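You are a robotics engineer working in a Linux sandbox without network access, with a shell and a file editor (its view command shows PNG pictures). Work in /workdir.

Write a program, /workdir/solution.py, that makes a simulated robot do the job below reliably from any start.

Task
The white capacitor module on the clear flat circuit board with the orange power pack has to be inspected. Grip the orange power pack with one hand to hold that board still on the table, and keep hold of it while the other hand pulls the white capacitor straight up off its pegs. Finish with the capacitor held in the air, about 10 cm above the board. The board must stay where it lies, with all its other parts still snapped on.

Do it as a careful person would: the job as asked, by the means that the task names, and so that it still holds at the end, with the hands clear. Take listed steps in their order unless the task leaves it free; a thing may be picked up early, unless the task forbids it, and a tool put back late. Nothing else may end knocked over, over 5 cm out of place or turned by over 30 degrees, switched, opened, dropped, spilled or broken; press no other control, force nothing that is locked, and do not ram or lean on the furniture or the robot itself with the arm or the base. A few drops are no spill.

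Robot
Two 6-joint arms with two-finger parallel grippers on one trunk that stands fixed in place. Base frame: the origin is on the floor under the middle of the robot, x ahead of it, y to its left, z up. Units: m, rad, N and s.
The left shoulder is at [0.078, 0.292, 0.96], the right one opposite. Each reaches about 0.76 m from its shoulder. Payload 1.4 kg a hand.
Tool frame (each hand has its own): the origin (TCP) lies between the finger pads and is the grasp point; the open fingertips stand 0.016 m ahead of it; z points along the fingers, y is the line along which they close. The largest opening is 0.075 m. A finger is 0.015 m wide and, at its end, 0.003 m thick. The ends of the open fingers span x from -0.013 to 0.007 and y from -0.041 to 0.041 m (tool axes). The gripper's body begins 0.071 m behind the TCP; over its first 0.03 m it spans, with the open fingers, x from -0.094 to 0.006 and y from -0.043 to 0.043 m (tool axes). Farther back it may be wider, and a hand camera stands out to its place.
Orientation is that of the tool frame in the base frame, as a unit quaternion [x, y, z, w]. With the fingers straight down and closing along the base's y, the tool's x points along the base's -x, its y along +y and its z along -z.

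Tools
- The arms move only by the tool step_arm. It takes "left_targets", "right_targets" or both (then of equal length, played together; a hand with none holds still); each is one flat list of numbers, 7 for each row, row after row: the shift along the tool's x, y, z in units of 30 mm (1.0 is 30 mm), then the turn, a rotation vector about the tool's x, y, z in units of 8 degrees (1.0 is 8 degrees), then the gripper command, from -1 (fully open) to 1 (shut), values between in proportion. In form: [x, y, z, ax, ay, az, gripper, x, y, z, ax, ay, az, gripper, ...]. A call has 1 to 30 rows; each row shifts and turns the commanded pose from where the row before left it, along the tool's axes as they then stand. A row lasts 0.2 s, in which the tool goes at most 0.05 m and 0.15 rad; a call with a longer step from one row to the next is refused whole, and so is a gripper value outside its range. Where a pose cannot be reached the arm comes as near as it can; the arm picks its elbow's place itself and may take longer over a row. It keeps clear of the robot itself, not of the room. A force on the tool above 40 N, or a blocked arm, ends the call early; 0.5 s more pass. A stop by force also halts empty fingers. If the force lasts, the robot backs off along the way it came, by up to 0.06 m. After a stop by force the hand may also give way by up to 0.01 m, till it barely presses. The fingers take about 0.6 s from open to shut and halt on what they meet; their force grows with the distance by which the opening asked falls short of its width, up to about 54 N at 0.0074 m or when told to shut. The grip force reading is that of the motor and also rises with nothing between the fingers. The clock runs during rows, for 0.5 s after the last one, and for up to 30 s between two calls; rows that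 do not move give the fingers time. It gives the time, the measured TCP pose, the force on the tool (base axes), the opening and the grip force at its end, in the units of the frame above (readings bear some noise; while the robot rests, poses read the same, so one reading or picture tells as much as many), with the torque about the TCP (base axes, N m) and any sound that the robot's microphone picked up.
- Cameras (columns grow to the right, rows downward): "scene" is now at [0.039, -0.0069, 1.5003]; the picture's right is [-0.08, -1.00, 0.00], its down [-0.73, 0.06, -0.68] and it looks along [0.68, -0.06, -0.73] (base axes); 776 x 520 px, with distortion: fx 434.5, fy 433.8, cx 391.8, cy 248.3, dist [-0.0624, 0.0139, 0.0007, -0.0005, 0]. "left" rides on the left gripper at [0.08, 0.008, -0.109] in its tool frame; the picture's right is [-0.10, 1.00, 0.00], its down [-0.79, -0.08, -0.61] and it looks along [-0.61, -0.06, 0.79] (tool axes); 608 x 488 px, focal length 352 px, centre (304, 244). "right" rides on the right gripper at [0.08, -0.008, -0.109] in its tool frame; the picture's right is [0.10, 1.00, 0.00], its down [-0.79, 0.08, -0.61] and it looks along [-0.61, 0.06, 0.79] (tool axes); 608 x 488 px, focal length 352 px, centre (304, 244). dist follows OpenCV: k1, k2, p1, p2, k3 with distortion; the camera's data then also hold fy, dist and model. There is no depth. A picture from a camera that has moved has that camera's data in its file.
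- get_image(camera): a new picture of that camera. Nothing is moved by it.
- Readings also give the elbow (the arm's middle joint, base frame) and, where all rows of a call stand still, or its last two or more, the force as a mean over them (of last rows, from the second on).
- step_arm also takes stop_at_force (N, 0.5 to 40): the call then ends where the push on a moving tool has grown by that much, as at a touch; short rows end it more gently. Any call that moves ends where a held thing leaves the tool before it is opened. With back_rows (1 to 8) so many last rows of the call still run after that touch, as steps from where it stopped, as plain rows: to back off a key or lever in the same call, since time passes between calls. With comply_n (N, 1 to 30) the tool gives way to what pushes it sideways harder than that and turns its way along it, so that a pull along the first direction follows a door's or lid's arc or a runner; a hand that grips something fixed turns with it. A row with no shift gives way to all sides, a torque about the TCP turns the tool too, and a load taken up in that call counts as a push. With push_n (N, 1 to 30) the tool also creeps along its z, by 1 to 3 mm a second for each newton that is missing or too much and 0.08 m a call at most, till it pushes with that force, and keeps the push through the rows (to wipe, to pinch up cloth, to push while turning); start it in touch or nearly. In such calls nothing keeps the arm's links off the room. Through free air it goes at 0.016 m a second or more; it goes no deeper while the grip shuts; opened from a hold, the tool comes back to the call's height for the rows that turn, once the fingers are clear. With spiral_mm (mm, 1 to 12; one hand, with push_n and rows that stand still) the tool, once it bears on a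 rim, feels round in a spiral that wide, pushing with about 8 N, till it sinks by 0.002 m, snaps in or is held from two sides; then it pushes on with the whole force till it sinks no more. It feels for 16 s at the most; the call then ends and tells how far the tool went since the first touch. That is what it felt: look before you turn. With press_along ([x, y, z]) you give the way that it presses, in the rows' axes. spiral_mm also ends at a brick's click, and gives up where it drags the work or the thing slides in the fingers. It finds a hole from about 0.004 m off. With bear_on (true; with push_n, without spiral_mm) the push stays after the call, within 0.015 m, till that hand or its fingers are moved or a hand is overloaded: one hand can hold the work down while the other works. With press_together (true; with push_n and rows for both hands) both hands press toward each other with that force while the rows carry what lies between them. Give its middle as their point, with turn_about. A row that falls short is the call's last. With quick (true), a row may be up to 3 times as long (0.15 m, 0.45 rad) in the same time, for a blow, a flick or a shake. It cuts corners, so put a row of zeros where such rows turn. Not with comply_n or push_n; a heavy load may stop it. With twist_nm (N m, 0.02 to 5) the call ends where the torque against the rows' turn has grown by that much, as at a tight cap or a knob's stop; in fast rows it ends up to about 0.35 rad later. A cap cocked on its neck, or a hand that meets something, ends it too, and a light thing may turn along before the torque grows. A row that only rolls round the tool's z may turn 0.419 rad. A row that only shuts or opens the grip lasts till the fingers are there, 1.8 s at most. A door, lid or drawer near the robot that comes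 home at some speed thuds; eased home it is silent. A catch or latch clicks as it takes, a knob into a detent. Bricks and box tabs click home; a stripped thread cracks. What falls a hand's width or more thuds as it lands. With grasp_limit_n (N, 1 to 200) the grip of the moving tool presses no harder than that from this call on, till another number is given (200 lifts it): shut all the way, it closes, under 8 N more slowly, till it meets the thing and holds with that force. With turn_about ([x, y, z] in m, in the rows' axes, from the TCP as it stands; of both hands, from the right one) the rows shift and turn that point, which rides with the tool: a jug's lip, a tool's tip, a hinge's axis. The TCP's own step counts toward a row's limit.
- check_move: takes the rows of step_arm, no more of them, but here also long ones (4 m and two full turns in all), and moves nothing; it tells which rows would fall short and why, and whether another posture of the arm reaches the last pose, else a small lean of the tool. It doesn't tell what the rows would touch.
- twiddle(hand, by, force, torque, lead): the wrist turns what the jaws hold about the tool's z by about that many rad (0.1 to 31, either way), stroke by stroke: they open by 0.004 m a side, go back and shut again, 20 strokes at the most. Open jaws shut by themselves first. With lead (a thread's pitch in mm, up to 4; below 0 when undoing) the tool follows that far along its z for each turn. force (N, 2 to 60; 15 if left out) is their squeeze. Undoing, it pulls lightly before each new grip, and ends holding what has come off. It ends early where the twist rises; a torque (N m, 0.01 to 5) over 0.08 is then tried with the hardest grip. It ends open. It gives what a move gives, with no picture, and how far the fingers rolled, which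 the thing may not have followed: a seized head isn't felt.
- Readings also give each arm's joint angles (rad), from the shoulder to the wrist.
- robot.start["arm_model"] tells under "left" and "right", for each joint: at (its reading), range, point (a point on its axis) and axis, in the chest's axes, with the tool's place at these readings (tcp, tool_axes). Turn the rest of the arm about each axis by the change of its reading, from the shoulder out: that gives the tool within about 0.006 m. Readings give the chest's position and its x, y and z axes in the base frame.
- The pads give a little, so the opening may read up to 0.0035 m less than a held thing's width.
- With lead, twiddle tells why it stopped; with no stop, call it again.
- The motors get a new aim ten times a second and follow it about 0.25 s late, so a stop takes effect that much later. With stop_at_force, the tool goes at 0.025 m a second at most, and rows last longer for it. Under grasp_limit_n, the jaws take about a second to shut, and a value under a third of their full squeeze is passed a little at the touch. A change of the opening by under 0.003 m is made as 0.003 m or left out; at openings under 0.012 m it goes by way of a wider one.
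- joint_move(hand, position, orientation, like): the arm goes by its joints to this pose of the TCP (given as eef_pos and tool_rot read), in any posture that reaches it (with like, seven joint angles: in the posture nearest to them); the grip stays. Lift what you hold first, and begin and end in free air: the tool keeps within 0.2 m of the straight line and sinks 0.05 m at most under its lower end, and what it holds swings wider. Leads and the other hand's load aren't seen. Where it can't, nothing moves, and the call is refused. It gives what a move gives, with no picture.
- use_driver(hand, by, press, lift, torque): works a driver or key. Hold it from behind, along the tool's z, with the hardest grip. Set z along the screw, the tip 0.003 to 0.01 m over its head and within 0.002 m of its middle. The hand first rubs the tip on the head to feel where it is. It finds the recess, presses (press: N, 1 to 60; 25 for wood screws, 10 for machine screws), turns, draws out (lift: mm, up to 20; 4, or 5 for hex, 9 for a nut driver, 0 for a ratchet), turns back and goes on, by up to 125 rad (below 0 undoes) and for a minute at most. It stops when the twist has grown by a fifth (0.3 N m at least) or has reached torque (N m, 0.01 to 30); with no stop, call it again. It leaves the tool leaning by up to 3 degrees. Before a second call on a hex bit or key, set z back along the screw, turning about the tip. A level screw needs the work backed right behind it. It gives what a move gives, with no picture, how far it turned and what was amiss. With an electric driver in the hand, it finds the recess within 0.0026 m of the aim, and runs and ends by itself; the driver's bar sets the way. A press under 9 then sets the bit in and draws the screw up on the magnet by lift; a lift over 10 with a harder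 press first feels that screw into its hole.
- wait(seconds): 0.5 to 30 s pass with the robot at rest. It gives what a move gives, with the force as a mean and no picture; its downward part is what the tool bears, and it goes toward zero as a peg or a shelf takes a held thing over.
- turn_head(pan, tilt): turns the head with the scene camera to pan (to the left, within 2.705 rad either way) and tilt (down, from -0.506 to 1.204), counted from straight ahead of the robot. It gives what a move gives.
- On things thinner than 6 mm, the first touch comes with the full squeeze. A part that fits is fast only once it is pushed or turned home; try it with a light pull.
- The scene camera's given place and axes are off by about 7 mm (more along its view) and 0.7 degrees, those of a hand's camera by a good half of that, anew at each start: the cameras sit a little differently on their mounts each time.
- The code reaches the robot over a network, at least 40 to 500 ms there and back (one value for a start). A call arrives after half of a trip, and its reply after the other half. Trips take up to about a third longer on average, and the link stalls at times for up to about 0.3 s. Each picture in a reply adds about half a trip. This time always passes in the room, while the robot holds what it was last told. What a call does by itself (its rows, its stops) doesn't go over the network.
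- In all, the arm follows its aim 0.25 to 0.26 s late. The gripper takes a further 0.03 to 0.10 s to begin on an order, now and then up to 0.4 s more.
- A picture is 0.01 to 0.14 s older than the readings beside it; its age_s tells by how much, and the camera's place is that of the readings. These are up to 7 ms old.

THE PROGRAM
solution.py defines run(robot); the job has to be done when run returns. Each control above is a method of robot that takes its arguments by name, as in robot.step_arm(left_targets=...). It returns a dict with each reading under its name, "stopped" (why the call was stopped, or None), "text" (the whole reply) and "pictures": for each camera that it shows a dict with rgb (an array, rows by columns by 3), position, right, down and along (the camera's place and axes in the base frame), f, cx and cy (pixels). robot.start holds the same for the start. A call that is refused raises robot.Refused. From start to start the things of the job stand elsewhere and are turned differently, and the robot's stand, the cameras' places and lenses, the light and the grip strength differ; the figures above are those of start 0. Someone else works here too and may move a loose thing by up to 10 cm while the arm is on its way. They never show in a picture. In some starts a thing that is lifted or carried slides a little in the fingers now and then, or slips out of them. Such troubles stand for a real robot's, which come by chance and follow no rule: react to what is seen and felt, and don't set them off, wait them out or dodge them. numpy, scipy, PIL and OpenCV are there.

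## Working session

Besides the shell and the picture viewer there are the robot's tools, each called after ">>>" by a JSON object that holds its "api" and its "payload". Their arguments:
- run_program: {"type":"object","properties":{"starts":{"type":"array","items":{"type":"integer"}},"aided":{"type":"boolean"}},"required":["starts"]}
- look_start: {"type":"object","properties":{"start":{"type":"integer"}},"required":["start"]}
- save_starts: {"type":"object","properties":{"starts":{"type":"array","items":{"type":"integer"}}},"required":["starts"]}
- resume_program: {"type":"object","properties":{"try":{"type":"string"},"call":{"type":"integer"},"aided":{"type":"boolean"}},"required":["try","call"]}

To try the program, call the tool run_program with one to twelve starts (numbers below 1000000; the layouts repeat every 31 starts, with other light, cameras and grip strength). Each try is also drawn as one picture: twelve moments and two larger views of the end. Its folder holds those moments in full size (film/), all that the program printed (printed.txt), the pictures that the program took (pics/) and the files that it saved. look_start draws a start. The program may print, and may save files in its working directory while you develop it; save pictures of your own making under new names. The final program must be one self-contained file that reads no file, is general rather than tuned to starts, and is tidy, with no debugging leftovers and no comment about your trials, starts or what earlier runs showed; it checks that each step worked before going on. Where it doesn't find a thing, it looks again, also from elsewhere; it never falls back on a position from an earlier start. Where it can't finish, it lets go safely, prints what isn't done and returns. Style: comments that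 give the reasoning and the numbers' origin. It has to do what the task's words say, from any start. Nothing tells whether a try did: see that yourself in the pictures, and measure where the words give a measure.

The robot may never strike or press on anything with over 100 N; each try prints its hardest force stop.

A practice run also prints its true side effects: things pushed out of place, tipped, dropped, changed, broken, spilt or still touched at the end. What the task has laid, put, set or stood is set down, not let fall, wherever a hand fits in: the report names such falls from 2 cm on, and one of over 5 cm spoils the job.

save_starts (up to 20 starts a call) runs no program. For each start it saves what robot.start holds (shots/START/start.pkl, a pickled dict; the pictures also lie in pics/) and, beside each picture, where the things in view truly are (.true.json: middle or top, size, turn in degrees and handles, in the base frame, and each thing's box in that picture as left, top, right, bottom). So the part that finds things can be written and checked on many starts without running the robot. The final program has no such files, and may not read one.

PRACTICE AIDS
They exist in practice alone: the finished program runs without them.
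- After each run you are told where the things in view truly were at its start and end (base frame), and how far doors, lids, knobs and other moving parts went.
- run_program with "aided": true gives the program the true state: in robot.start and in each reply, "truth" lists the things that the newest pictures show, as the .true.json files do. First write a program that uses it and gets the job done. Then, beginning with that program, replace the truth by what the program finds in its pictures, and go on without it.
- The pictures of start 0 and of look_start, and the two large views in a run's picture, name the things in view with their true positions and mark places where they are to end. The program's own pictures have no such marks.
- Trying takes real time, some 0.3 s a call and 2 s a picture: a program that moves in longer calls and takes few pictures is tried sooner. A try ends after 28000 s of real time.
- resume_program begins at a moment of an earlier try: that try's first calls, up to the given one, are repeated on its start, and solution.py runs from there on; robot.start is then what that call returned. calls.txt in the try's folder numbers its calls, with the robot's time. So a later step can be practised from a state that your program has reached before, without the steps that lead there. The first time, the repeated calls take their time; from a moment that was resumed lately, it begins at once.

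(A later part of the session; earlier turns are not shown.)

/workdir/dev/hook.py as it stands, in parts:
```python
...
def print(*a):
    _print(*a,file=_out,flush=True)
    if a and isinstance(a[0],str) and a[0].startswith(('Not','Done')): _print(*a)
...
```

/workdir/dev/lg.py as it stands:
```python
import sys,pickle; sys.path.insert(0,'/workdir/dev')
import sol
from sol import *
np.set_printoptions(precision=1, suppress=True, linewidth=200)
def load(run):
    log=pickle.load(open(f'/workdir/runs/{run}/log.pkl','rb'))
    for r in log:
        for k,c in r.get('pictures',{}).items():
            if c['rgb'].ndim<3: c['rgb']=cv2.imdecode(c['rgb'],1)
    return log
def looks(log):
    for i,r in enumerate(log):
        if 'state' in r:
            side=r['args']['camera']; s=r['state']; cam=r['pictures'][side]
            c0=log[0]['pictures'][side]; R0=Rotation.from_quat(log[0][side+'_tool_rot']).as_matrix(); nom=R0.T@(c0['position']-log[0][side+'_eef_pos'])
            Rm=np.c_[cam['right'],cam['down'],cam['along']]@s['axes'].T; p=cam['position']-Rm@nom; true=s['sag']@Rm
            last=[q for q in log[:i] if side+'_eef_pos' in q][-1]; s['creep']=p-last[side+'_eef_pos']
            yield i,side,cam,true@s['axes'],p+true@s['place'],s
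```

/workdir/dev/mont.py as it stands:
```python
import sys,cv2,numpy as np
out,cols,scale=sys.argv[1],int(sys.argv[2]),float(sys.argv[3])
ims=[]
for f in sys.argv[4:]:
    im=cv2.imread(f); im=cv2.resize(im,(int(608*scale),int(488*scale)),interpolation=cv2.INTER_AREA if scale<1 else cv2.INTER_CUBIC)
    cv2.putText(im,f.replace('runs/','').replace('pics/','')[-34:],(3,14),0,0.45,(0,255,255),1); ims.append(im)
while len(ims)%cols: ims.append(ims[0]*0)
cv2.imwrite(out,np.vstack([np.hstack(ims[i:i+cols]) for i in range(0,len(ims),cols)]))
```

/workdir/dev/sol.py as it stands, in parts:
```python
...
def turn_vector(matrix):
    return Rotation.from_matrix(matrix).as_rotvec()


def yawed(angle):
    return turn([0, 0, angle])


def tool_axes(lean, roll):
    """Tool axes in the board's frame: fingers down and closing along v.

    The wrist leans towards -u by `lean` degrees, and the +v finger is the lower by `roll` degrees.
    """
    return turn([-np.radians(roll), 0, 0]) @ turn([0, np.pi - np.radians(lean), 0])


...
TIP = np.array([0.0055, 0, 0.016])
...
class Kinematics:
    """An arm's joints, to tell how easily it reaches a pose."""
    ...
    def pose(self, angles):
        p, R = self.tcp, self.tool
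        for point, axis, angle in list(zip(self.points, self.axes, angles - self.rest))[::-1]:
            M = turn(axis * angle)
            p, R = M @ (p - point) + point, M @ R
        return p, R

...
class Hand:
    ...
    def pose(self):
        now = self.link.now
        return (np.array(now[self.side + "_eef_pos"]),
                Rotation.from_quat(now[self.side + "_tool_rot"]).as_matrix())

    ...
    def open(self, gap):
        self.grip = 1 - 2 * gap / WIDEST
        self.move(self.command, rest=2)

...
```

```bash
cd /workdir && python3 - <<'E'
import sys; sys.path.insert(0,'dev')
from lg import *
log=load('025_start53'); l2=pickle.load(open('runs/029_start53/log.pkl','rb'))
np.set_printoptions(precision=2)
K=Kinematics(log[0],'right'); print(K.low,K.high)
for i in (2,17,29,44,55,57,60): print(i,l2[i]['right_joint angles'])
def ik(K,p,R):
    def misfit(a):
        q,S=K.pose(a); return np.r_[q-p,0.2*turn_vector(S@R.T)]
    f=least_squares(misfit,np.clip(K.rest,K.low+.01,K.high-.01),bounds=(K.low,K.high)); return f.x,np.linalg.norm(f.fun)
for side,pl in (('right',np.array([-0.083,-0.088,0.018])),('left',np.array([-0.004,0.098,0.006])),('left',np.array([-0.004,0.098,0.106]))):
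  K=Kinematics(log[0],side)
  for o in ([0.54,0.0,0.8],[0.59,0.05,0.8],[0.59,0.1,0.8]):
    for lean in (14,22,30,38):
        Y=yawed(np.radians(20)); R=Y@tool_axes(lean,8 if side=='right' else 0); p=o+Y@pl-R@TIP
        a,m=ik(K,p,R); print(side,pl[2],o,lean,a,round(m,4))
E
```

```text
[-2.58 -1.54  0.03 -1.54  0.03 -2.06] [3.02 2.06 3.05 1.54 3.11 2.06]
2 [0.496, 1.173, 0.0, 0.602, 1.073, 1.759, 0.087]
17 [0.49, 1.131, 0.0, 0.688, 0.995, 1.745, 0.086]
29 [0.503, 1.187, 0.0, 0.586, 1.079, 1.751, 0.089]
44 [0.501, 1.148, 0.0, 0.649, 1.038, 1.761, 0.108]
55 [0.506, 1.295, 0.0, 0.36, 1.185, 1.754, 0.113]
57 [0.508, 1.21, 0.0, 0.536, 1.086, 1.758, 0.115]
60 [0.503, 1.22, 0.0, 0.463, 1.091, 1.758, 0.101]
right 0.018 [0.54, 0.0, 0.8] 14 [0.47 0.84 1.21 0.86 1.73 0.08] 0.0
right 0.018 [0.54, 0.0, 0.8] 22 [0.47 0.7  1.48 0.6  1.75 0.06] 0.0
right 0.018 [0.54, 0.0, 0.8] 30 [0.48 0.59 1.7  0.34 1.76 0.04] 0.0
right 0.018 [0.54, 0.0, 0.8] 38 [0.48 0.5  1.9  0.08 1.76 0.02] 0.0
right 0.018 [0.59, 0.05, 0.8] 14 [0.51 1.34 0.24 1.32 1.74 0.12] 0.004
right 0.018 [0.59, 0.05, 0.8] 22 [0.51 1.   0.92 0.85 1.76 0.1 ] 0.0
right 0.018 [0.59, 0.05, 0.8] 30 [0.52 0.84 1.26 0.54 1.78 0.08] 0.0
right 0.018 [0.59, 0.05, 0.8] 38 [0.53 0.73 1.52 0.25 1.79 0.06] 0.0
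right 0.018 [0.59, 0.1, 0.8] 14 [0.58 1.35 0.24 1.26 1.76 0.19] 0.0207
right 0.018 [0.59, 0.1, 0.8] 22 [0.59 1.24 0.45 1.1  1.79 0.18] 0.0
right 0.018 [0.59, 0.1, 0.8] 30 [0.61 0.97 1.02 0.67 1.82 0.16] 0.0
right 0.018 [0.59, 0.1, 0.8] 38 [0.62 0.84 1.33 0.35 1.84 0.13] 0.0
left 0.006 [0.54, 0.0, 0.8] 14 [0.44 0.93 1.07 0.96 1.74 0.77] 0.0
left 0.006 [0.54, 0.0, 0.8] 22 [0.47 0.82 1.29 0.76 1.85 0.79] 0.0
left 0.006 [0.54, 0.0, 0.8] 30 [0.52 0.74 1.46 0.58 1.96 0.79] 0.0
left 0.006 [0.54, 0.0, 0.8] 38 [0.56 0.68 1.62 0.39 2.08 0.79] 0.0
left 0.006 [0.59, 0.05, 0.8] 14 [0.31 1.09 0.77 1.08 1.72 0.64] 0.0
left 0.006 [0.59, 0.05, 0.8] 22 [0.34 0.93 1.09 0.81 1.81 0.65] 0.0
left 0.006 [0.59, 0.05, 0.8] 30 [0.37 0.82 1.33 0.58 1.91 0.65] 0.0
left 0.006 [0.59, 0.05, 0.8] 38 [0.41 0.74 1.52 0.36 2.01 0.64] 0.0
left 0.006 [0.59, 0.1, 0.8] 14 [0.21 1.   0.94 0.99 1.7  0.55] 0.0
left 0.006 [0.59, 0.1, 0.8] 22 [0.24 0.86 1.23 0.73 1.78 0.56] 0.0
left 0.006 [0.59, 0.1, 0.8] 30 [0.27 0.75 1.45 0.5  1.87 0.56] 0.0
left 0.006 [0.59, 0.1, 0.8] 38 [0.31 0.68 1.64 0.27 1.96 0.54] 0.0
left 0.106 [0.54, 0.0, 0.8] 14 [0.44 0.94 0.67 1.36 1.74 0.77] 0.0
left 0.106 [0.54, 0.0, 0.8] 22 [0.47 0.76 0.99 1.12 1.85 0.79] 0.0
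left 0.106 [0.54, 0.0, 0.8] 30 [0.52 0.65 1.22 0.92 1.96 0.79] 0.0
left 0.106 [0.54, 0.0, 0.8] 38 [0.56 0.56 1.4  0.73 2.08 0.79] 0.0
left 0.106 [0.59, 0.05, 0.8] 14 [0.31 1.16 0.24 1.51 1.72 0.64] 0.0083
left 0.106 [0.59, 0.05, 0.8] 22 [0.34 0.92 0.72 1.2  1.81 0.65] 0.0
left 0.106 [0.59, 0.05, 0.8] 30 [0.37 0.74 1.06 0.93 1.91 0.65] 0.0
left 0.106 [0.59, 0.05, 0.8] 38 [0.41 0.63 1.3  0.7  2.01 0.64] 0.0
left 0.106 [0.59, 0.1, 0.8] 14 [0.21 1.14 0.28 1.51 1.7  0.55] 0.0
left 0.106 [0.59, 0.1, 0.8] 22 [0.24 0.81 0.92 1.09 1.78 0.56] 0.0
left 0.106 [0.59, 0.1, 0.8] 30 [0.27 0.66 1.21 0.84 1.87 0.56] 0.0
left 0.106 [0.59, 0.1, 0.8] 38 [0.31 0.55 1.43 0.61 1.96 0.54] 0.0
```

```bash
cd /workdir && ls runs/029_start53/pics | head -12; python3 dev/mont.py /tmp/m.png 2 1 $(ls runs/029_start53/pics/*_right.png | head -4)
```

```text
018_right.json
018_right.png
019_right.json
019_right.png
035_right.json
035_right.png
052_right.json
052_right.png
072_right.json
072_right.png
086_right.json
086_right.png
```

View /tmp/m.png

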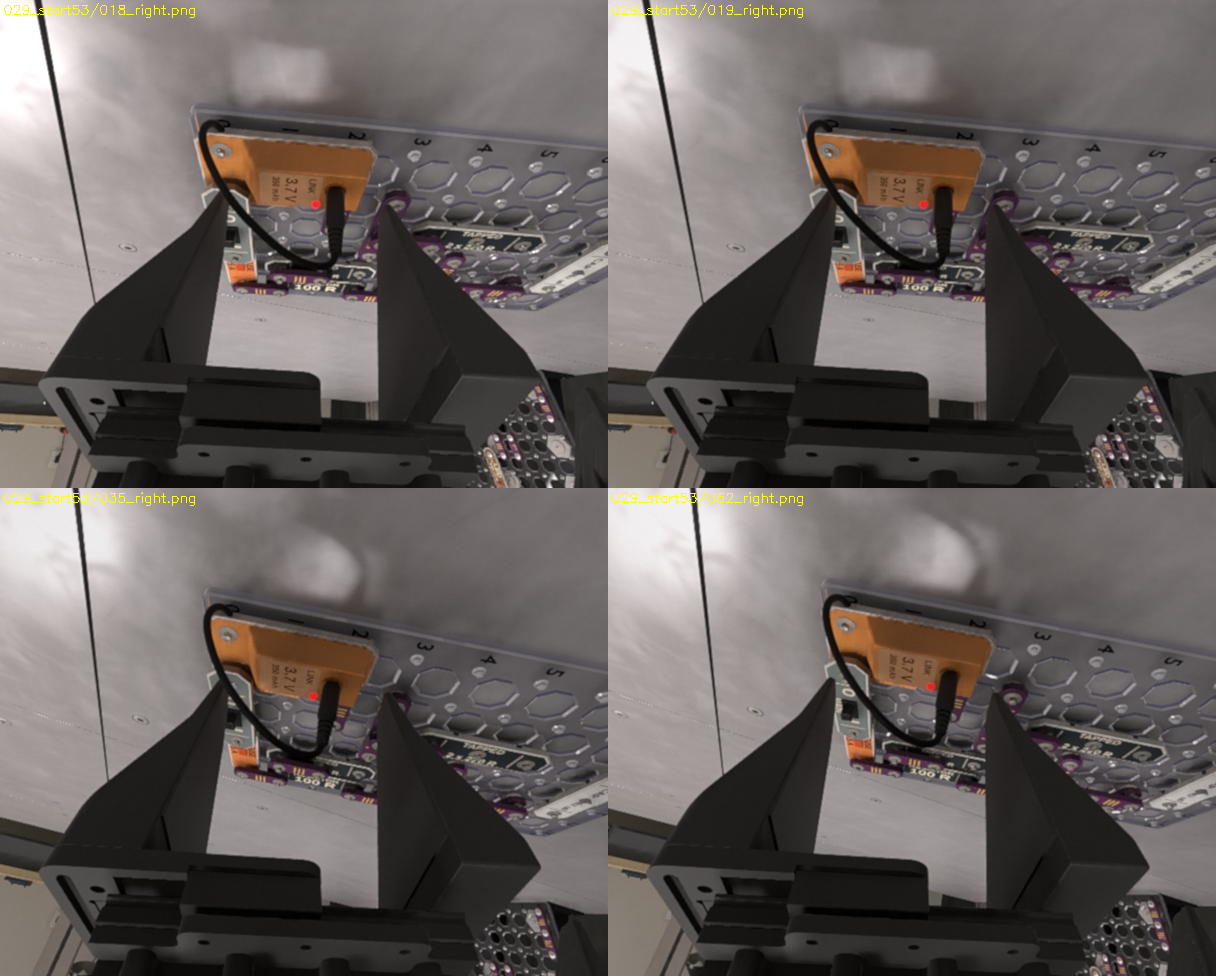

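```bash
cd /workdir && cat dev/sol.py
```

```text
"""Hold a circuit board by its power pack and pull the capacitor module off it.

The board is found by matching a drawing of it to the pictures: first in the head camera, then in
each hand's own camera. The arms' readings are some millimetres and degrees off, so each hand
steers by its own view of the board and uses its readings only for the short steps between looks.

Places on the board are (u, v, w) in metres: u and v along its rows of pegs from its middle, with
the capacitor towards +v and the power pack towards -u and -v, and w up from the table.
"""
import cv2
import numpy as np
from scipy.optimize import least_squares
from scipy.spatial.transform import Rotation


class GiveUp(Exception):
    """The job cannot be finished; the message says why."""


def turn(vector):
    """Rotation matrix of a rotation vector."""
    return cv2.Rodrigues(np.asarray(vector, float))[0]


def turn_vector(matrix):
    return Rotation.from_matrix(matrix).as_rotvec()


def yawed(angle):
    return turn([0, 0, angle])


def tool_axes(lean, roll):
    """Tool axes in the board's frame: fingers down and closing along v.

    The wrist leans towards -u by `lean` degrees, and the +v finger is the lower by `roll` degrees.
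    """
    return turn([-np.radians(roll), 0, 0]) @ turn([0, np.pi - np.radians(lean), 0])


# ---------------------------------------------------------------------------------------------
# What the board looks like. Sizes and colours are measured off pictures of the kit.

PITCH = 0.028                       # from peg to peg
SURFACE = 0.005                     # the board's top above the table
THICK = 0.0065                      # of a part; parts lie on the board (layer 1) or on others (2)
FOOT = {1: SURFACE, 2: 0.012}
PURPLE, ORANGE, GOLD = (95, 40, 88), (200, 120, 55), (215, 170, 100)
WHITE, STEEL, GREY = (205, 203, 195), (185, 185, 185), (135, 135, 142)
SAGE, SLATE, BLACK = (125, 135, 130), (50, 56, 56), (30, 28, 28)

# Colour, layer, first and last stud (in pitches), lower layer first so that the upper covers it.
CAPACITOR = (WHITE, 1, (-1, 3.5), (1, 3.5))
OTHER_PARTS = [
    (SLATE, 1, (-1, -0.5), (-1, 1.5)), (SLATE, 1, (2, -0.5), (2, 1.5)),
    (SLATE, 1, (1, -3.5), (1, -1.5)), (SLATE, 1, (2, -3.5), (2, -1.5)),
    (ORANGE, 1, (0, -4.5), (2, -4.5)),
    (PURPLE, 1, (1, 2.5), (2, 2.5)), (PURPLE, 1, (0, 0.5), (1, 0.5)),
    (PURPLE, 1, (-2, -1.5), (0, -1.5)), (PURPLE, 1, (-2, -2.5), (-1, -2.5)),
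    (PURPLE, 2, (1, 0.5), (1, 2.5)), (PURPLE, 2, (-1, -1.5), (-1, -0.5)),
    (PURPLE, 2, (2, -1.5), (2, -0.5)), (PURPLE, 2, (1, -3.5), (1, -2.5)),
    (PURPLE, 2, (2, -4.5), (2, -3.5)), (SAGE, 2, (-2, -4.5), (0, -4.5)),
]


def raised(outline, w):
    return np.c_[outline, np.full(len(outline), w)]


def box(u0, u1, v0, v1):
    return np.array([[u0, v0], [u1, v0], [u1, v1], [u0, v1]])


def disc(middle, radius, corners=12):
    angles = np.arange(corners) * 2 * np.pi / corners
    return middle + radius * np.c_[np.cos(angles), np.sin(angles)]


def axes_along(a, b):
    d = np.subtract(b, a) / np.linalg.norm(np.subtract(b, a))
    return np.array([d, [-d[1], d[0]]])


def bar(a, b, half, cut):
    """Outline of a strip that reaches `half` beyond the line from a to b, with cut corners."""
    end = np.array([[half - cut, -half], [half, cut - half], [half, half - cut], [half - cut, half]])
    end = end @ axes_along(a, b)
    return np.vstack([b + end, a - end])


class Drawing:
    """Coloured faces in painting order, and the marks (studs, stripes) that are matched."""

    def __init__(self, parts):
        self.faces, self.marks = [], []
        top = SURFACE + THICK
        # The power pack: an L-shaped plate under the other parts, a tapered housing, a black plug.
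        self.face(bar((-0.083, -0.126), (-0.056, -0.126), 0.0098, 0.004), top, ORANGE)
        self.face(bar((-0.056, -0.126), (-0.056, -0.098), 0.0098, 0.004), top, ORANGE)
        self.stud(np.array([-3, -4.5]) * PITCH, top)
        self.stud(np.array([-2, -3.5]) * PITCH, top)
        for part in parts:
            self.part(*part)
        self.solid(box(-0.092, -0.064, -0.1165, -0.0615), top,
                   box(-0.0895, -0.0675, -0.110, -0.065), 0.026, ORANGE, ORANGE)
        plug = np.array([-0.080, -0.077])
        self.solid(disc(plug, 0.0038), 0.027, disc(plug, 0.003), 0.054, BLACK, BLACK)
        self.marks = np.array(self.marks)
        self.corners = np.vstack([corners for corners, _ in self.faces])
        self.breaks = np.cumsum([len(corners) for corners, _ in self.faces])[:-1]

    def face(self, outline, w, colour):
        self.faces.append((raised(outline, w), colour))

    def solid(self, foot, foot_w, top, top_w, side_colour, top_colour):
        low, high = raised(foot, foot_w), raised(top, top_w)
        for i in range(len(low)):
            self.faces.append((np.array([low[i - 1], low[i], high[i], high[i - 1]]), side_colour))
        self.faces.append((high, top_colour))

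    def stud(self, middle, w):
        self.face(disc(middle, 0.0046), w + 0.0003, STEEL)
        self.solid(disc(middle, 0.002, 6), w, disc(middle, 0.002, 6), w + 0.003, STEEL, STEEL)
        self.marks.append([*middle, w])

    def part(self, colour, layer, first, last):
        a, b = np.array(first) * PITCH, np.array(last) * PITCH
        axes, w = axes_along(a, b), FOOT[layer] + THICK
        if colour == PURPLE:        # a link: a stud on every peg and three gold stripes between
            outline = bar(a, b, 0.0067, 0.0035)
            self.solid(outline, FOOT[layer], outline, w, PURPLE, PURPLE)
            studs = np.linspace(a, b, round(np.linalg.norm(b - a) / PITCH) + 1)
            for middle in (studs[1:] + studs[:-1]) / 2:
                self.marks.append([*middle, w])
                for x in (-0.0028, 0, 0.0028):
                    self.face(middle + box(x - 0.0006, x + 0.0006, -0.0042, 0.0042) @ axes, w, GOLD)
        else:                       # a module: a pale rim, a line across near each end stud
            outline = bar(a, b, 0.011, 0.006)
            self.solid(outline, FOOT[layer], outline, w, GREY, WHITE)
            self.face(bar(a, b, 0.0098, 0.0053), w, colour)
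            studs = [a, b]
            for x in (-0.0202, 0.0202):
                self.face((a + b) / 2 + box(x - 0.0004, x + 0.0004, -0.0075, 0.0075) @ axes, w,
                          BLACK if colour in (WHITE, ORANGE) else WHITE)
        for middle in studs:
            self.stud(middle, w)

    def render(self, R, t, camera):
        """The picture that the camera would take; R, t take the board's frame to the camera's."""
        height, width = camera["rgb"].shape[:2]
        image = np.full((2 * height, 2 * width, 3), GREY, np.uint8)     # double size: smooth edges
        pixels = np.clip(project(self.corners, R, t, camera) * 2 + 0.5, -8000, 8000)
        polygons = np.split(np.round(pixels * 16).astype(np.int32), self.breaks)
        for polygon, (_, colour) in zip(polygons, self.faces):
            if cv2.contourArea(polygon, True) < 0:                      # it faces the camera
                cv2.fillPoly(image, [polygon], colour, shift=4)
        return cv2.resize(image, (width, height), interpolation=cv2.INTER_AREA)


WHOLE_BOARD = Drawing([CAPACITOR] + OTHER_PARTS)
BARE_BOARD = Drawing(OTHER_PARTS)


# ---------------------------------------------------------------------------------------------
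# Finding the board in a picture

def project(points, R, t, camera):
    seen = points @ R.T + t
    return seen[:, :2] / np.maximum(seen[:, 2:], 1e-3) * camera["f"] + [camera["cx"], camera["cy"]]


def undistorted(camera):
    if "dist" not in camera:
        return camera
    f, cx, cy = camera["f"], camera["cx"], camera["cy"]
    lens = np.array([[f, 0, cx], [0, camera["fy"], cy], [0, 0, 1]])
    ideal = np.array([[f, 0, cx], [0, f, cy], [0, 0, 1]])
    return dict(camera, rgb=cv2.undistort(camera["rgb"], lens, np.array(camera["dist"]), None, ideal))


def features(rgb):
    """Two colour ratios and the brightness, as logarithms: light and colour cast only shift them."""
    log = np.log(cv2.GaussianBlur(rgb.astype(np.float32), (0, 0), 0.8) + 12)
    return np.dstack([log[..., 0] - log[..., 1], log[..., 2] - log[..., 1], 0.35 * log.mean(2)])


def peak_offset(before, peak, after):
    """Where a parabola through three samples has its top."""
    return (before - after) / (2 * (before - 2 * peak + after) - 1e-9)


def match_marks(drawing, seen, R, t, camera, reach):
    """Seek each mark within `reach` pixels of where it is drawn.

    Returns rows of (u, v, w, column, row, likeness), and how many marks lie in the picture.
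    """
    drawn = features(drawing.render(R, t, camera))
    height, width = seen.shape[:2]
    radius = 0.009 if reach < 8 else 0.016      # studs are all alike: a wide search needs context
    found, in_view = [], 0
    for mark, pixel in zip(drawing.marks, project(drawing.marks, R, t, camera)):
        depth = (R @ mark + t)[2]
        r = int(np.clip(camera["f"] * radius / max(depth, 1e-3), 6, 36))
        x, y = np.round(pixel).astype(int)
        if depth < 0.03 or not (r <= x < width - r and r <= y < height - r):
            continue
        in_view += 1
        x0, y0 = max(x - r - reach, 0), max(y - r - reach, 0)
        likeness = cv2.matchTemplate(seen[y0:y + r + reach + 1, x0:x + r + reach + 1],
                                     drawn[y - r:y + r + 1, x - r:x + r + 1], cv2.TM_CCOEFF_NORMED)
        _, best, _, (i, j) = cv2.minMaxLoc(likeness)
        if best > 0.5 and 0 < i < likeness.shape[1] - 1 and 0 < j < likeness.shape[0] - 1:
            shift = [x0 + i + r - x + peak_offset(*likeness[j, i - 1:i + 2]),
                     y0 + j + r - y + peak_offset(*likeness[j - 1:j + 2, i])]
            found.append([*mark, *(pixel + shift), best])
    return np.array(found).reshape(-1, 6), in_view


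def fit_board(drawing, camera, R, t, tilt_doubt):
    """Improve a guess of the board's pose in the camera's frame.

    `tilt_doubt` (rad) tells how far the guessed tilt may be off. Returns how many marks agree with
    the pose, their share of those in view, and the pose.
    """
    seen, guess = features(camera["rgb"]), R
    doubt = np.array([tilt_doubt, tilt_doubt, 0.1])
    pose = np.r_[0, 0, 0, t]
    # A first guess may be about half a pitch off; farther than that the next stud would match.
    first = int(np.clip(camera["f"] * 0.6 * PITCH / np.linalg.norm(t), 6, 30))
    for reach in (first, first // 2 + 1, min(first, 6), 3, 3):
        found, in_view = match_marks(drawing, seen, R, t, camera, reach)
        if len(found) < 5:
            return 0, 0.0, R, t

        def misfit(x, scale):
            off = project(found[:, :3], guess @ turn(x[:3]), x[3:], camera) - found[:, 3:5]
            return np.r_[(off * found[:, 5:] ** 2).ravel(), x[:3] / doubt * scale]

        for scale in (max(reach / 3, 0.6), max(reach / 12, 0.4)):   # wrong matches fade out
            pose = least_squares(misfit, pose, args=(scale,), loss="cauchy", f_scale=scale,
                                 x_scale=[1, 1, 1, 0.2, 0.2, 0.2]).x
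        R, t = guess @ turn(pose[:3]), pose[3:]
    off = np.linalg.norm(project(found[:, :3], R, t, camera) - found[:, 3:5], axis=1)
    depths = (found[:, :3] @ R.T + t)[:, 2]
    agreeing = int((off < np.maximum(1.2, 0.0006 * camera["f"] / depths)).sum())    # 0.6 mm: the drawing
    if R[:, 2] @ guess[:, 2] < np.cos(0.2):     # twice the tilt that the readings can be off by
        return 0, 0.0, R, t
    return agreeing, agreeing / in_view, R, t


CELL = 0.004                        # grid of the plan view: a link is 3 cells wide


def contrast(plan, valid):
    """A plan view's detail of the parts' size, without the table's shade and glare."""
    weight = np.dstack([valid.astype(np.float32)] * 3)

    def smooth(cells):
        return (cv2.GaussianBlur(plan * weight, (0, 0), cells)
                / (cv2.GaussianBlur(weight, (0, 0), cells) + 1e-3))

    return (smooth(0.9) - smooth(6)) * weight * np.float32([1, 1, 0.5])     # colour counts most


def plan_templates(size=80):
    """The board from straight above, every 6 degrees round; 80 cells cover all of its parts."""
    far = 10.0
    camera = {"rgb": np.zeros((2 * size, 2 * size)), "f": 2 * far / CELL,
              "cx": size - 0.5, "cy": size - 0.5}
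    templates = []
    for yaw in np.radians(np.arange(0, 360, 6)):
        image = WHOLE_BOARD.render(np.diag([1, -1, -1]) @ yawed(yaw), [0, 0, far], camera)
        plan = cv2.resize(features(image), (size, size), interpolation=cv2.INTER_AREA)
        plan = contrast(plan, np.ones((size, size)))
        templates.append((yaw, plan / np.linalg.norm(plan)))
    return templates


TEMPLATES = plan_templates()


def likely_places(camera, axes, position, table_heights, count=3):
    """The likeliest (origin, yaw) of the board in all that the arms can reach of the table."""
    seen = features(camera["rgb"])
    height, width = seen.shape[:2]
    xs, ys = 0.1 + np.arange(500) * CELL / 2, 0.7 - np.arange(700) * CELL / 2
    places = []
    for z in table_heights:
        grid = raised(np.stack(np.meshgrid(xs, ys), -1).reshape(-1, 2), z + FOOT[2])
        pixels = project(grid, axes.T, -axes.T @ position, camera)
        pixels = pixels.reshape(len(ys), len(xs), 2).astype(np.float32)
        valid = ((pixels > 0) & (pixels < [width - 1, height - 1])).all(2)
        plan = cv2.remap(seen, pixels, None, cv2.INTER_LINEAR, borderMode=cv2.BORDER_REPLICATE)
        plan = cv2.resize(plan, None, fx=0.5, fy=0.5, interpolation=cv2.INTER_AREA)
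        plan = contrast(plan, valid[::2, ::2])
        # Even out the contrast, or the black and white arms would outweigh the board.
        plan /= np.sqrt(cv2.GaussianBlur((plan ** 2).sum(2), (0, 0), 8) + 0.03 ** 2)[..., None]
        scores = np.array([cv2.matchTemplate(plan, t, cv2.TM_CCORR) for _, t in TEMPLATES])
        half = len(TEMPLATES[0][1]) // 2
        for _ in range(count):
            k, row, column = np.unravel_index(scores.argmax(), scores.shape)
            origin = np.array([xs[2 * (column + half)], ys[2 * (row + half)], z])
            places.append((scores[k, row, column], origin, TEMPLATES[k][0]))
            scores[:, max(row - 4, 0):row + 5, max(column - 4, 0):column + 5] = 0
    return [place[1:] for place in sorted(places, key=lambda place: -place[0])[:count]]


def locate_board(drawing, camera, axes, position, table_heights, guess=None, tilt_doubt=0.1):
    """The board's pose (R, t) in the frame of a camera with these axes and this place, or None.

    A guess (origin, yaw) is tried first; unless most marks bear it out, the table is searched.
    """
    def fit(origin, yaw):
        count, share, R, t = fit_board(drawing, camera, axes.T @ yawed(yaw),
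                                       axes.T @ (origin - position), tilt_doubt)
        strayed = np.linalg.norm(position + axes @ t - origin) > 0.07
        return (0, 0.0, R, t) if strayed else (count, share, R, t)
< truncated lines 319-425 >
...  reply = getattr(self.robot, name)(**arguments)
        self.pops += sum(line.count("pop") for line in reply["text"].splitlines()
                         if line.startswith("heard"))
        if "left_eef_pos" in reply:
            self.now = reply
        return reply

    def picture(self, camera):
        return undistorted(self.call("get_image", camera=camera)["pictures"][camera])

    def move(self, goals, step=0.03, rest=0, **options):
        """Send hands ({hand: pose}) straight to these poses, `step` a row, then rest some rows.

        Returns whether the move ran to its end.
        """
        count = max(hand.rows_needed(*goal, step) for hand, goal in goals.items())
        count = min(count, 30 - rest)
        rows = {hand.side + "_targets": hand.rows(*goal, count) + [0, 0, 0, 0, 0, 0, hand.grip] * rest
                for hand, goal in goals.items()}
        reply = self.call("step_arm", **rows, **options)
        done = not reply["stopped"] and "out of reach" not in reply["text"]
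        for hand, goal in goals.items():
            hand.command = goal if done else hand.pose()
        return done


class Hand:
    """One hand, with its own idea of where the board lies in terms of its readings."""

    def __init__(self, link, side):
        self.link, self.side = link, side
        self.arm = Kinematics(link.robot.start, side)
        self.command, self.grip = self.pose(), -1.0
        self.origin, self.yaw = None, None      # the board's
        self.sag = np.eye(3)                    # turns the tool's axes as read into the true ones
        self.lean, self.roll = None, 0
        camera = link.now["pictures"].get(side) or link.picture(side)
        p, R = self.pose()
        self.camera_axes = R.T @ np.c_[camera["right"], camera["down"], camera["along"]]
        self.given_place, self.camera_place = R.T @ (camera["position"] - p), None
        self.brightest = camera["rgb"].mean(2).astype(np.float32)

    def pose(self):
        now = self.link.now
        return (np.array(now[self.side + "_eef_pos"]),
                Rotation.from_quat(now[self.side + "_tool_rot"]).as_matrix())

    def gap(self):
        return self.link.now[self.side + "_finger_gap"]

    def tip(self):
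        """Where the fingertips are on the board."""
        p, R = self.pose()
        return yawed(self.yaw).T @ (p - self.origin + self.sag @ R @ TIP)

    def goal(self, tip, lean=None):
        """The readings that put the fingertips at this place on the board."""
        R = yawed(self.yaw) @ tool_axes(lean or self.lean, self.roll)
        return self.origin + yawed(self.yaw) @ tip - R @ TIP, self.sag.T @ R

    def plan_lean(self, tips):
        """Lean the hand as little as lets it reach these places with room in every joint.

        Near full stretch the soft arm sags and jumps by centimetres. Beyond 40 degrees the camera
        would come down on the table's things.
        """
        margins = {}
        for lean in range(14, 41, 2):
            margins[lean] = min(self.arm.margin(*self.goal(tip, lean)) for tip in tips)
            if margins[lean] > 0.4:
                break
        self.lean = max(margins, key=margins.get)
        if margins[self.lean] < -0.02:          # more than the board's place can be in doubt
            raise GiveUp(f"the board lies beyond the {self.side} arm's reach")

    def rows_needed(self, p, R, step):
        p0, R0 = self.command
        angle = np.linalg.norm(turn_vector(R0.T @ R))
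        return int(np.ceil(max(np.linalg.norm(p - p0) / step, angle / 0.12, 1)))   # 0.15 allowed

    def rows(self, p, R, count):
        p0, R0 = self.command
        twist, rows = turn_vector(R0.T @ R) / count, []
        for _ in range(count):
            rows += [*(R0.T @ (p - p0) / count / 0.03), *(np.degrees(twist) / 8), self.grip]
            R0 = R0 @ turn(twist)
        return [float(number) for number in rows]

    def move(self, goal, **options):
        return self.link.move({self: goal}, **options)

    def shift(self, rise, **options):
        return self.move((self.command[0] + [0, 0, rise], self.command[1]), **options)

    def press(self, floor, depth):
        """Bear down on what lies at height `floor` by commanding the fingertips `depth` below it."""
        lag = self.pose()[0][2] - self.command[0][2]
        return self.shift(lag + min(floor - self.tip()[2], 0) - depth, step=0.002)

    def rise(self, height, step):
        """Go straight up after having come down.

        Each joint trails its command by its own friction, and the slackest would set off first and
        pull the hand sideways. So the command first goes as far above the hand as it was below.
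        """
        (p, R), (commanded, axes) = self.pose(), self.command
        return (self.move((2 * p - commanded, R @ axes.T @ R), step=0.004)
                and self.shift(height, step=step))

    def settle(self, tip, tolerance, step=0.01, tries=6):
        """Bring the fingertips within `tolerance` (along u, v, w) of a place on the board.

        Friction holds the joints short of their command, so the command is moved on by what is
        still missing; by less of it in later tries, since a joint that breaks loose overshoots.
        """
        p, R = self.goal(tip)
        for gain in [1, 1] + [0.7] * (tries - 2):
            if (np.abs(self.tip() - tip) < tolerance).all():
                return True
            at, axes = self.pose()
            missing, twist = p - at, turn(gain * turn_vector(R @ axes.T))
            near = np.linalg.norm(missing) < 0.008
            if not self.move((self.command[0] + gain * missing, twist @ self.command[1]),
                             step=0.002 if near else step, rest=1):
                return False
        return bool((np.abs(self.tip() - tip) < tolerance).all())

    def open(self, gap):
        self.grip = 1 - 2 * gap / WIDEST
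        self.move(self.command, rest=2)

    def squeeze(self, *forces):
        """Shut with each force in turn. Weak fingers centre the soft arm without shoving."""
        self.grip = 1.0
        for i, force in enumerate(forces):
            self.move(self.command, rest=3 if i else 8, grasp_limit_n=force)

    def calibrate(self):
        """Find the camera's true place from the open fingers; False if they don't stand out."""
        camera = self.link.picture(self.side)
        # The fingers stay put in the picture while the background moves, so the brightest value
        # of each pixel so far shows them dark on a clean ground.
        self.brightest = np.maximum(self.brightest, camera["rgb"].mean(2).astype(np.float32))
        self.camera_place = camera_place(self.brightest, camera, self.camera_axes,
                                         self.given_place, self.gap())
        return self.camera_place is not None

    def look(self, drawing=WHOLE_BOARD, tilt_doubt=0.1):
        """Take the board's place from a new picture; False if the board isn't in it."""
        camera = self.link.picture(self.side)
        # The arm creeps on after a move, so its readings are taken from the picture's own data.
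        read = np.c_[camera["right"], camera["down"], camera["along"]] @ self.camera_axes.T
        p = camera["position"] - read @ self.given_place
        self.link.now = {**self.link.now, self.side + "_eef_pos": p,
                         self.side + "_tool_rot": Rotation.from_matrix(read).as_quat()}
        read = self.pose()[1]
        true = self.sag @ read
        found = locate_board(drawing, camera, true @ self.camera_axes, p + true @ self.camera_place,
                             [self.origin[2]], (self.origin, self.yaw), tilt_doubt)
        if found is None:
            return False
        R, t = found
        tool = R.T @ self.camera_axes.T                     # the tool's axes and place on the board
        tcp = -R.T @ t - tool @ self.camera_place
        # The board lies level, so whatever tilt it seems to have is the arm's error.
        self.yaw = heading(read @ tool.T)
        self.origin = p - yawed(self.yaw) @ tcp
        self.sag = yawed(self.yaw) @ tool @ read.T
        return True


# ---------------------------------------------------------------------------------------------
# The job

# The pack is taken by its end walls, 3 mm above its plate and on its near half: the fingers then
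# pass outside the plug and lead and short of the switch module.
PACK = np.array([-0.083, -0.089, 0.0145])
PACK_OPENING = 0.064                # housing 0.055 long; any wider and a finger meets its stud
PACK_GAP = (0.047, 0.059)           # what the tapered housing reads between the fingers
# The capacitor is taken across its middle, between its two snaps, with the tips on the board.
CAP = np.array([-0.004, 0.098, SURFACE + 0.0035])
CAP_OPENING = 0.036                 # module 0.022 wide; the next pegs stand 0.028 from its middle
CAP_GAP = (0.017, 0.026)
LIFT = 0.10
HOVER = np.array([-0.015, 0, 0.085])    # above the lead's arch (0.063), and a wide view


def above(place, height):
    return np.array([place[0], place[1], height])


class Job:
    def __init__(self, robot):
        self.link = Link(robot)
        self.holder, self.puller = Hand(self.link, "right"), Hand(self.link, "left")
        self.hands = (self.holder, self.puller)

    def find_board(self):
        """Find the board with the head camera; if need be look again from other sides."""
        views = [None, (0, 0.9), (0.5, 0.9), (-0.5, 0.9), (0, 0.6), (0, 1.15)]
        for view in views:
            if view:
                self.link.call("turn_head", pan=view[0], tilt=view[1])
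            camera = self.link.picture("scene")
            axes = np.c_[camera["right"], camera["down"], camera["along"]]
            # Any table that the arms can work on; the fit then tells its height by the board's size.
            found = locate_board(WHOLE_BOARD, camera, axes, camera["position"],
                                 np.arange(0.68, 0.93, 0.04), tilt_doubt=0.03)
            if found:
                for hand in self.hands:
                    hand.origin = camera["position"] + axes @ found[1]
                    hand.yaw = heading(axes @ found[0])
                return
        raise GiveUp("the board with the orange power pack is nowhere to be seen")

    def calibrate(self):
        """Stop beside the board, where each camera sees its fingertips against the bare table."""
        waiting = {self.holder: np.array([-0.12, -0.21, 0.12]), self.puller: np.array([-0.04, 0.21, 0.12])}
        for offset in ([0, 0, 0], [0.02, 0.04, 0.02], [0, -0.04, 0.04], [0.02, 0.08, 0], [0, -0.08, 0.06]):
            goals = {}
            for hand, place in waiting.items():
                place = place + np.multiply(offset, [1, np.sign(place[1]), 1])
                hand.plan_lean([place])
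                goals[hand] = hand.goal(place)
            self.link.move(goals)
            waiting = {hand: place for hand, place in waiting.items() if not hand.calibrate()}
            if not waiting:
                return
        raise GiveUp("a hand's camera does not show its fingertips")

    def hover(self):
        """Bring both hands over their parts, following the board if it has been moved."""
        for _ in range(5):
            self.holder.plan_lean([PACK, PACK + HOVER])
            self.puller.plan_lean([CAP, CAP + [0, 0, LIFT]])
            self.link.move({self.holder: self.holder.goal(PACK + HOVER),
                            self.puller: self.puller.goal(CAP + HOVER)}, rest=2)
            seeing = [hand for hand in self.hands if hand.look()]
            if not seeing:
                self.find_board()
                continue
            for hand in self.hands:
                if hand not in seeing:
                    hand.origin, hand.yaw = seeing[0].origin, seeing[0].yaw
            off = np.linalg.norm((self.holder.tip() - PACK - HOVER)[:2])
            if len(seeing) == 2 and off < 0.025:
                self.holder.plan_lean([PACK, PACK + HOVER / 2])
                self.puller.plan_lean([CAP, CAP + [0, 0, LIFT]])
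                return
        raise GiveUp("the hands' cameras get no steady view of the board")

    def descend(self, hand, place, opening, tolerance):
        """Lower the open fingers round a part, looking twice on the way."""
        hand.move(hand.goal(above(place, 0.055)), step=0.01, rest=2)
        for height, slack in ((0.055, 0.006), (0.03, 0.003)):
            hand.settle(above(place, height), [2 * slack, slack, 2 * slack], step=0.005, tries=3)
            before = hand.tip()
            if not hand.look(tilt_doubt=0.01) or np.linalg.norm(hand.tip() - before) > 0.012:
                return False
            if hand.gap() > opening + 0.003:
                hand.open(opening)
        return hand.settle(place, tolerance, step=0.004, tries=8)

    def back_off(self, hand, opening):
        """Open a little, rise clear of the parts, and open wide."""
        if hand.grip > 0:
            hand.open(opening)
        if hand.tip()[2] < 0.04:
            hand.rise(0.03, step=0.005)
        clear = above(hand.tip(), 0.1) + [HOVER[0], 0, 0]
        hand.plan_lean([clear])
        hand.move(hand.goal(clear), step=0.01)

    def hold_pack(self):
        for _ in range(4):
            self.hover()
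            if self.descend(self.holder, PACK, PACK_OPENING, [0.003, 0.0015, 0.003]):
                self.holder.press(SURFACE + THICK, 0.017)
                # A hard squeeze on the tapered housing would lever the pack off its snaps.
                self.holder.squeeze(5, 10)
                if PACK_GAP[0] < self.holder.gap() < PACK_GAP[1]:
                    return
            self.back_off(self.holder, PACK_OPENING)
        raise GiveUp("the power pack could not be gripped")

    def grip_capacitor(self):
        hand = self.puller
        for _ in range(3):
            if hand.look() and self.descend(hand, CAP, CAP_OPENING, [0.003, 0.001, 0.001]):
                hand.open(0.022)
                hand.shift(-0.010, step=0.002)
                hand.squeeze(6, 20, 200)
                if CAP_GAP[0] < hand.gap() < CAP_GAP[1]:
                    return
            self.back_off(hand, CAP_OPENING)
        raise GiveUp("the capacitor could not be gripped")

    def lift(self):
        hand = self.puller
        start = hand.tip()
        hand.rise(0.02, step=0.003)
        hand.look(BARE_BOARD, 0.01)
        hand.settle(start + [0, 0, LIFT], [0.006, 0.006, 0.004])
        hand.look(BARE_BOARD, 0.01)
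        hand.settle(start + [0, 0, LIFT], [0.006, 0.006, 0.004])

    def release_pack(self):
        self.holder.shift(0.010, step=0.002)
        self.back_off(self.holder, PACK_OPENING)


def run(robot):
    job = Job(robot)
    try:
        job.find_board()
        job.calibrate()
        job.hold_pack()
        job.grip_capacitor()
        job.lift()
        job.release_pack()
    except GiveUp as reason:
        print("Not done:", reason)
```

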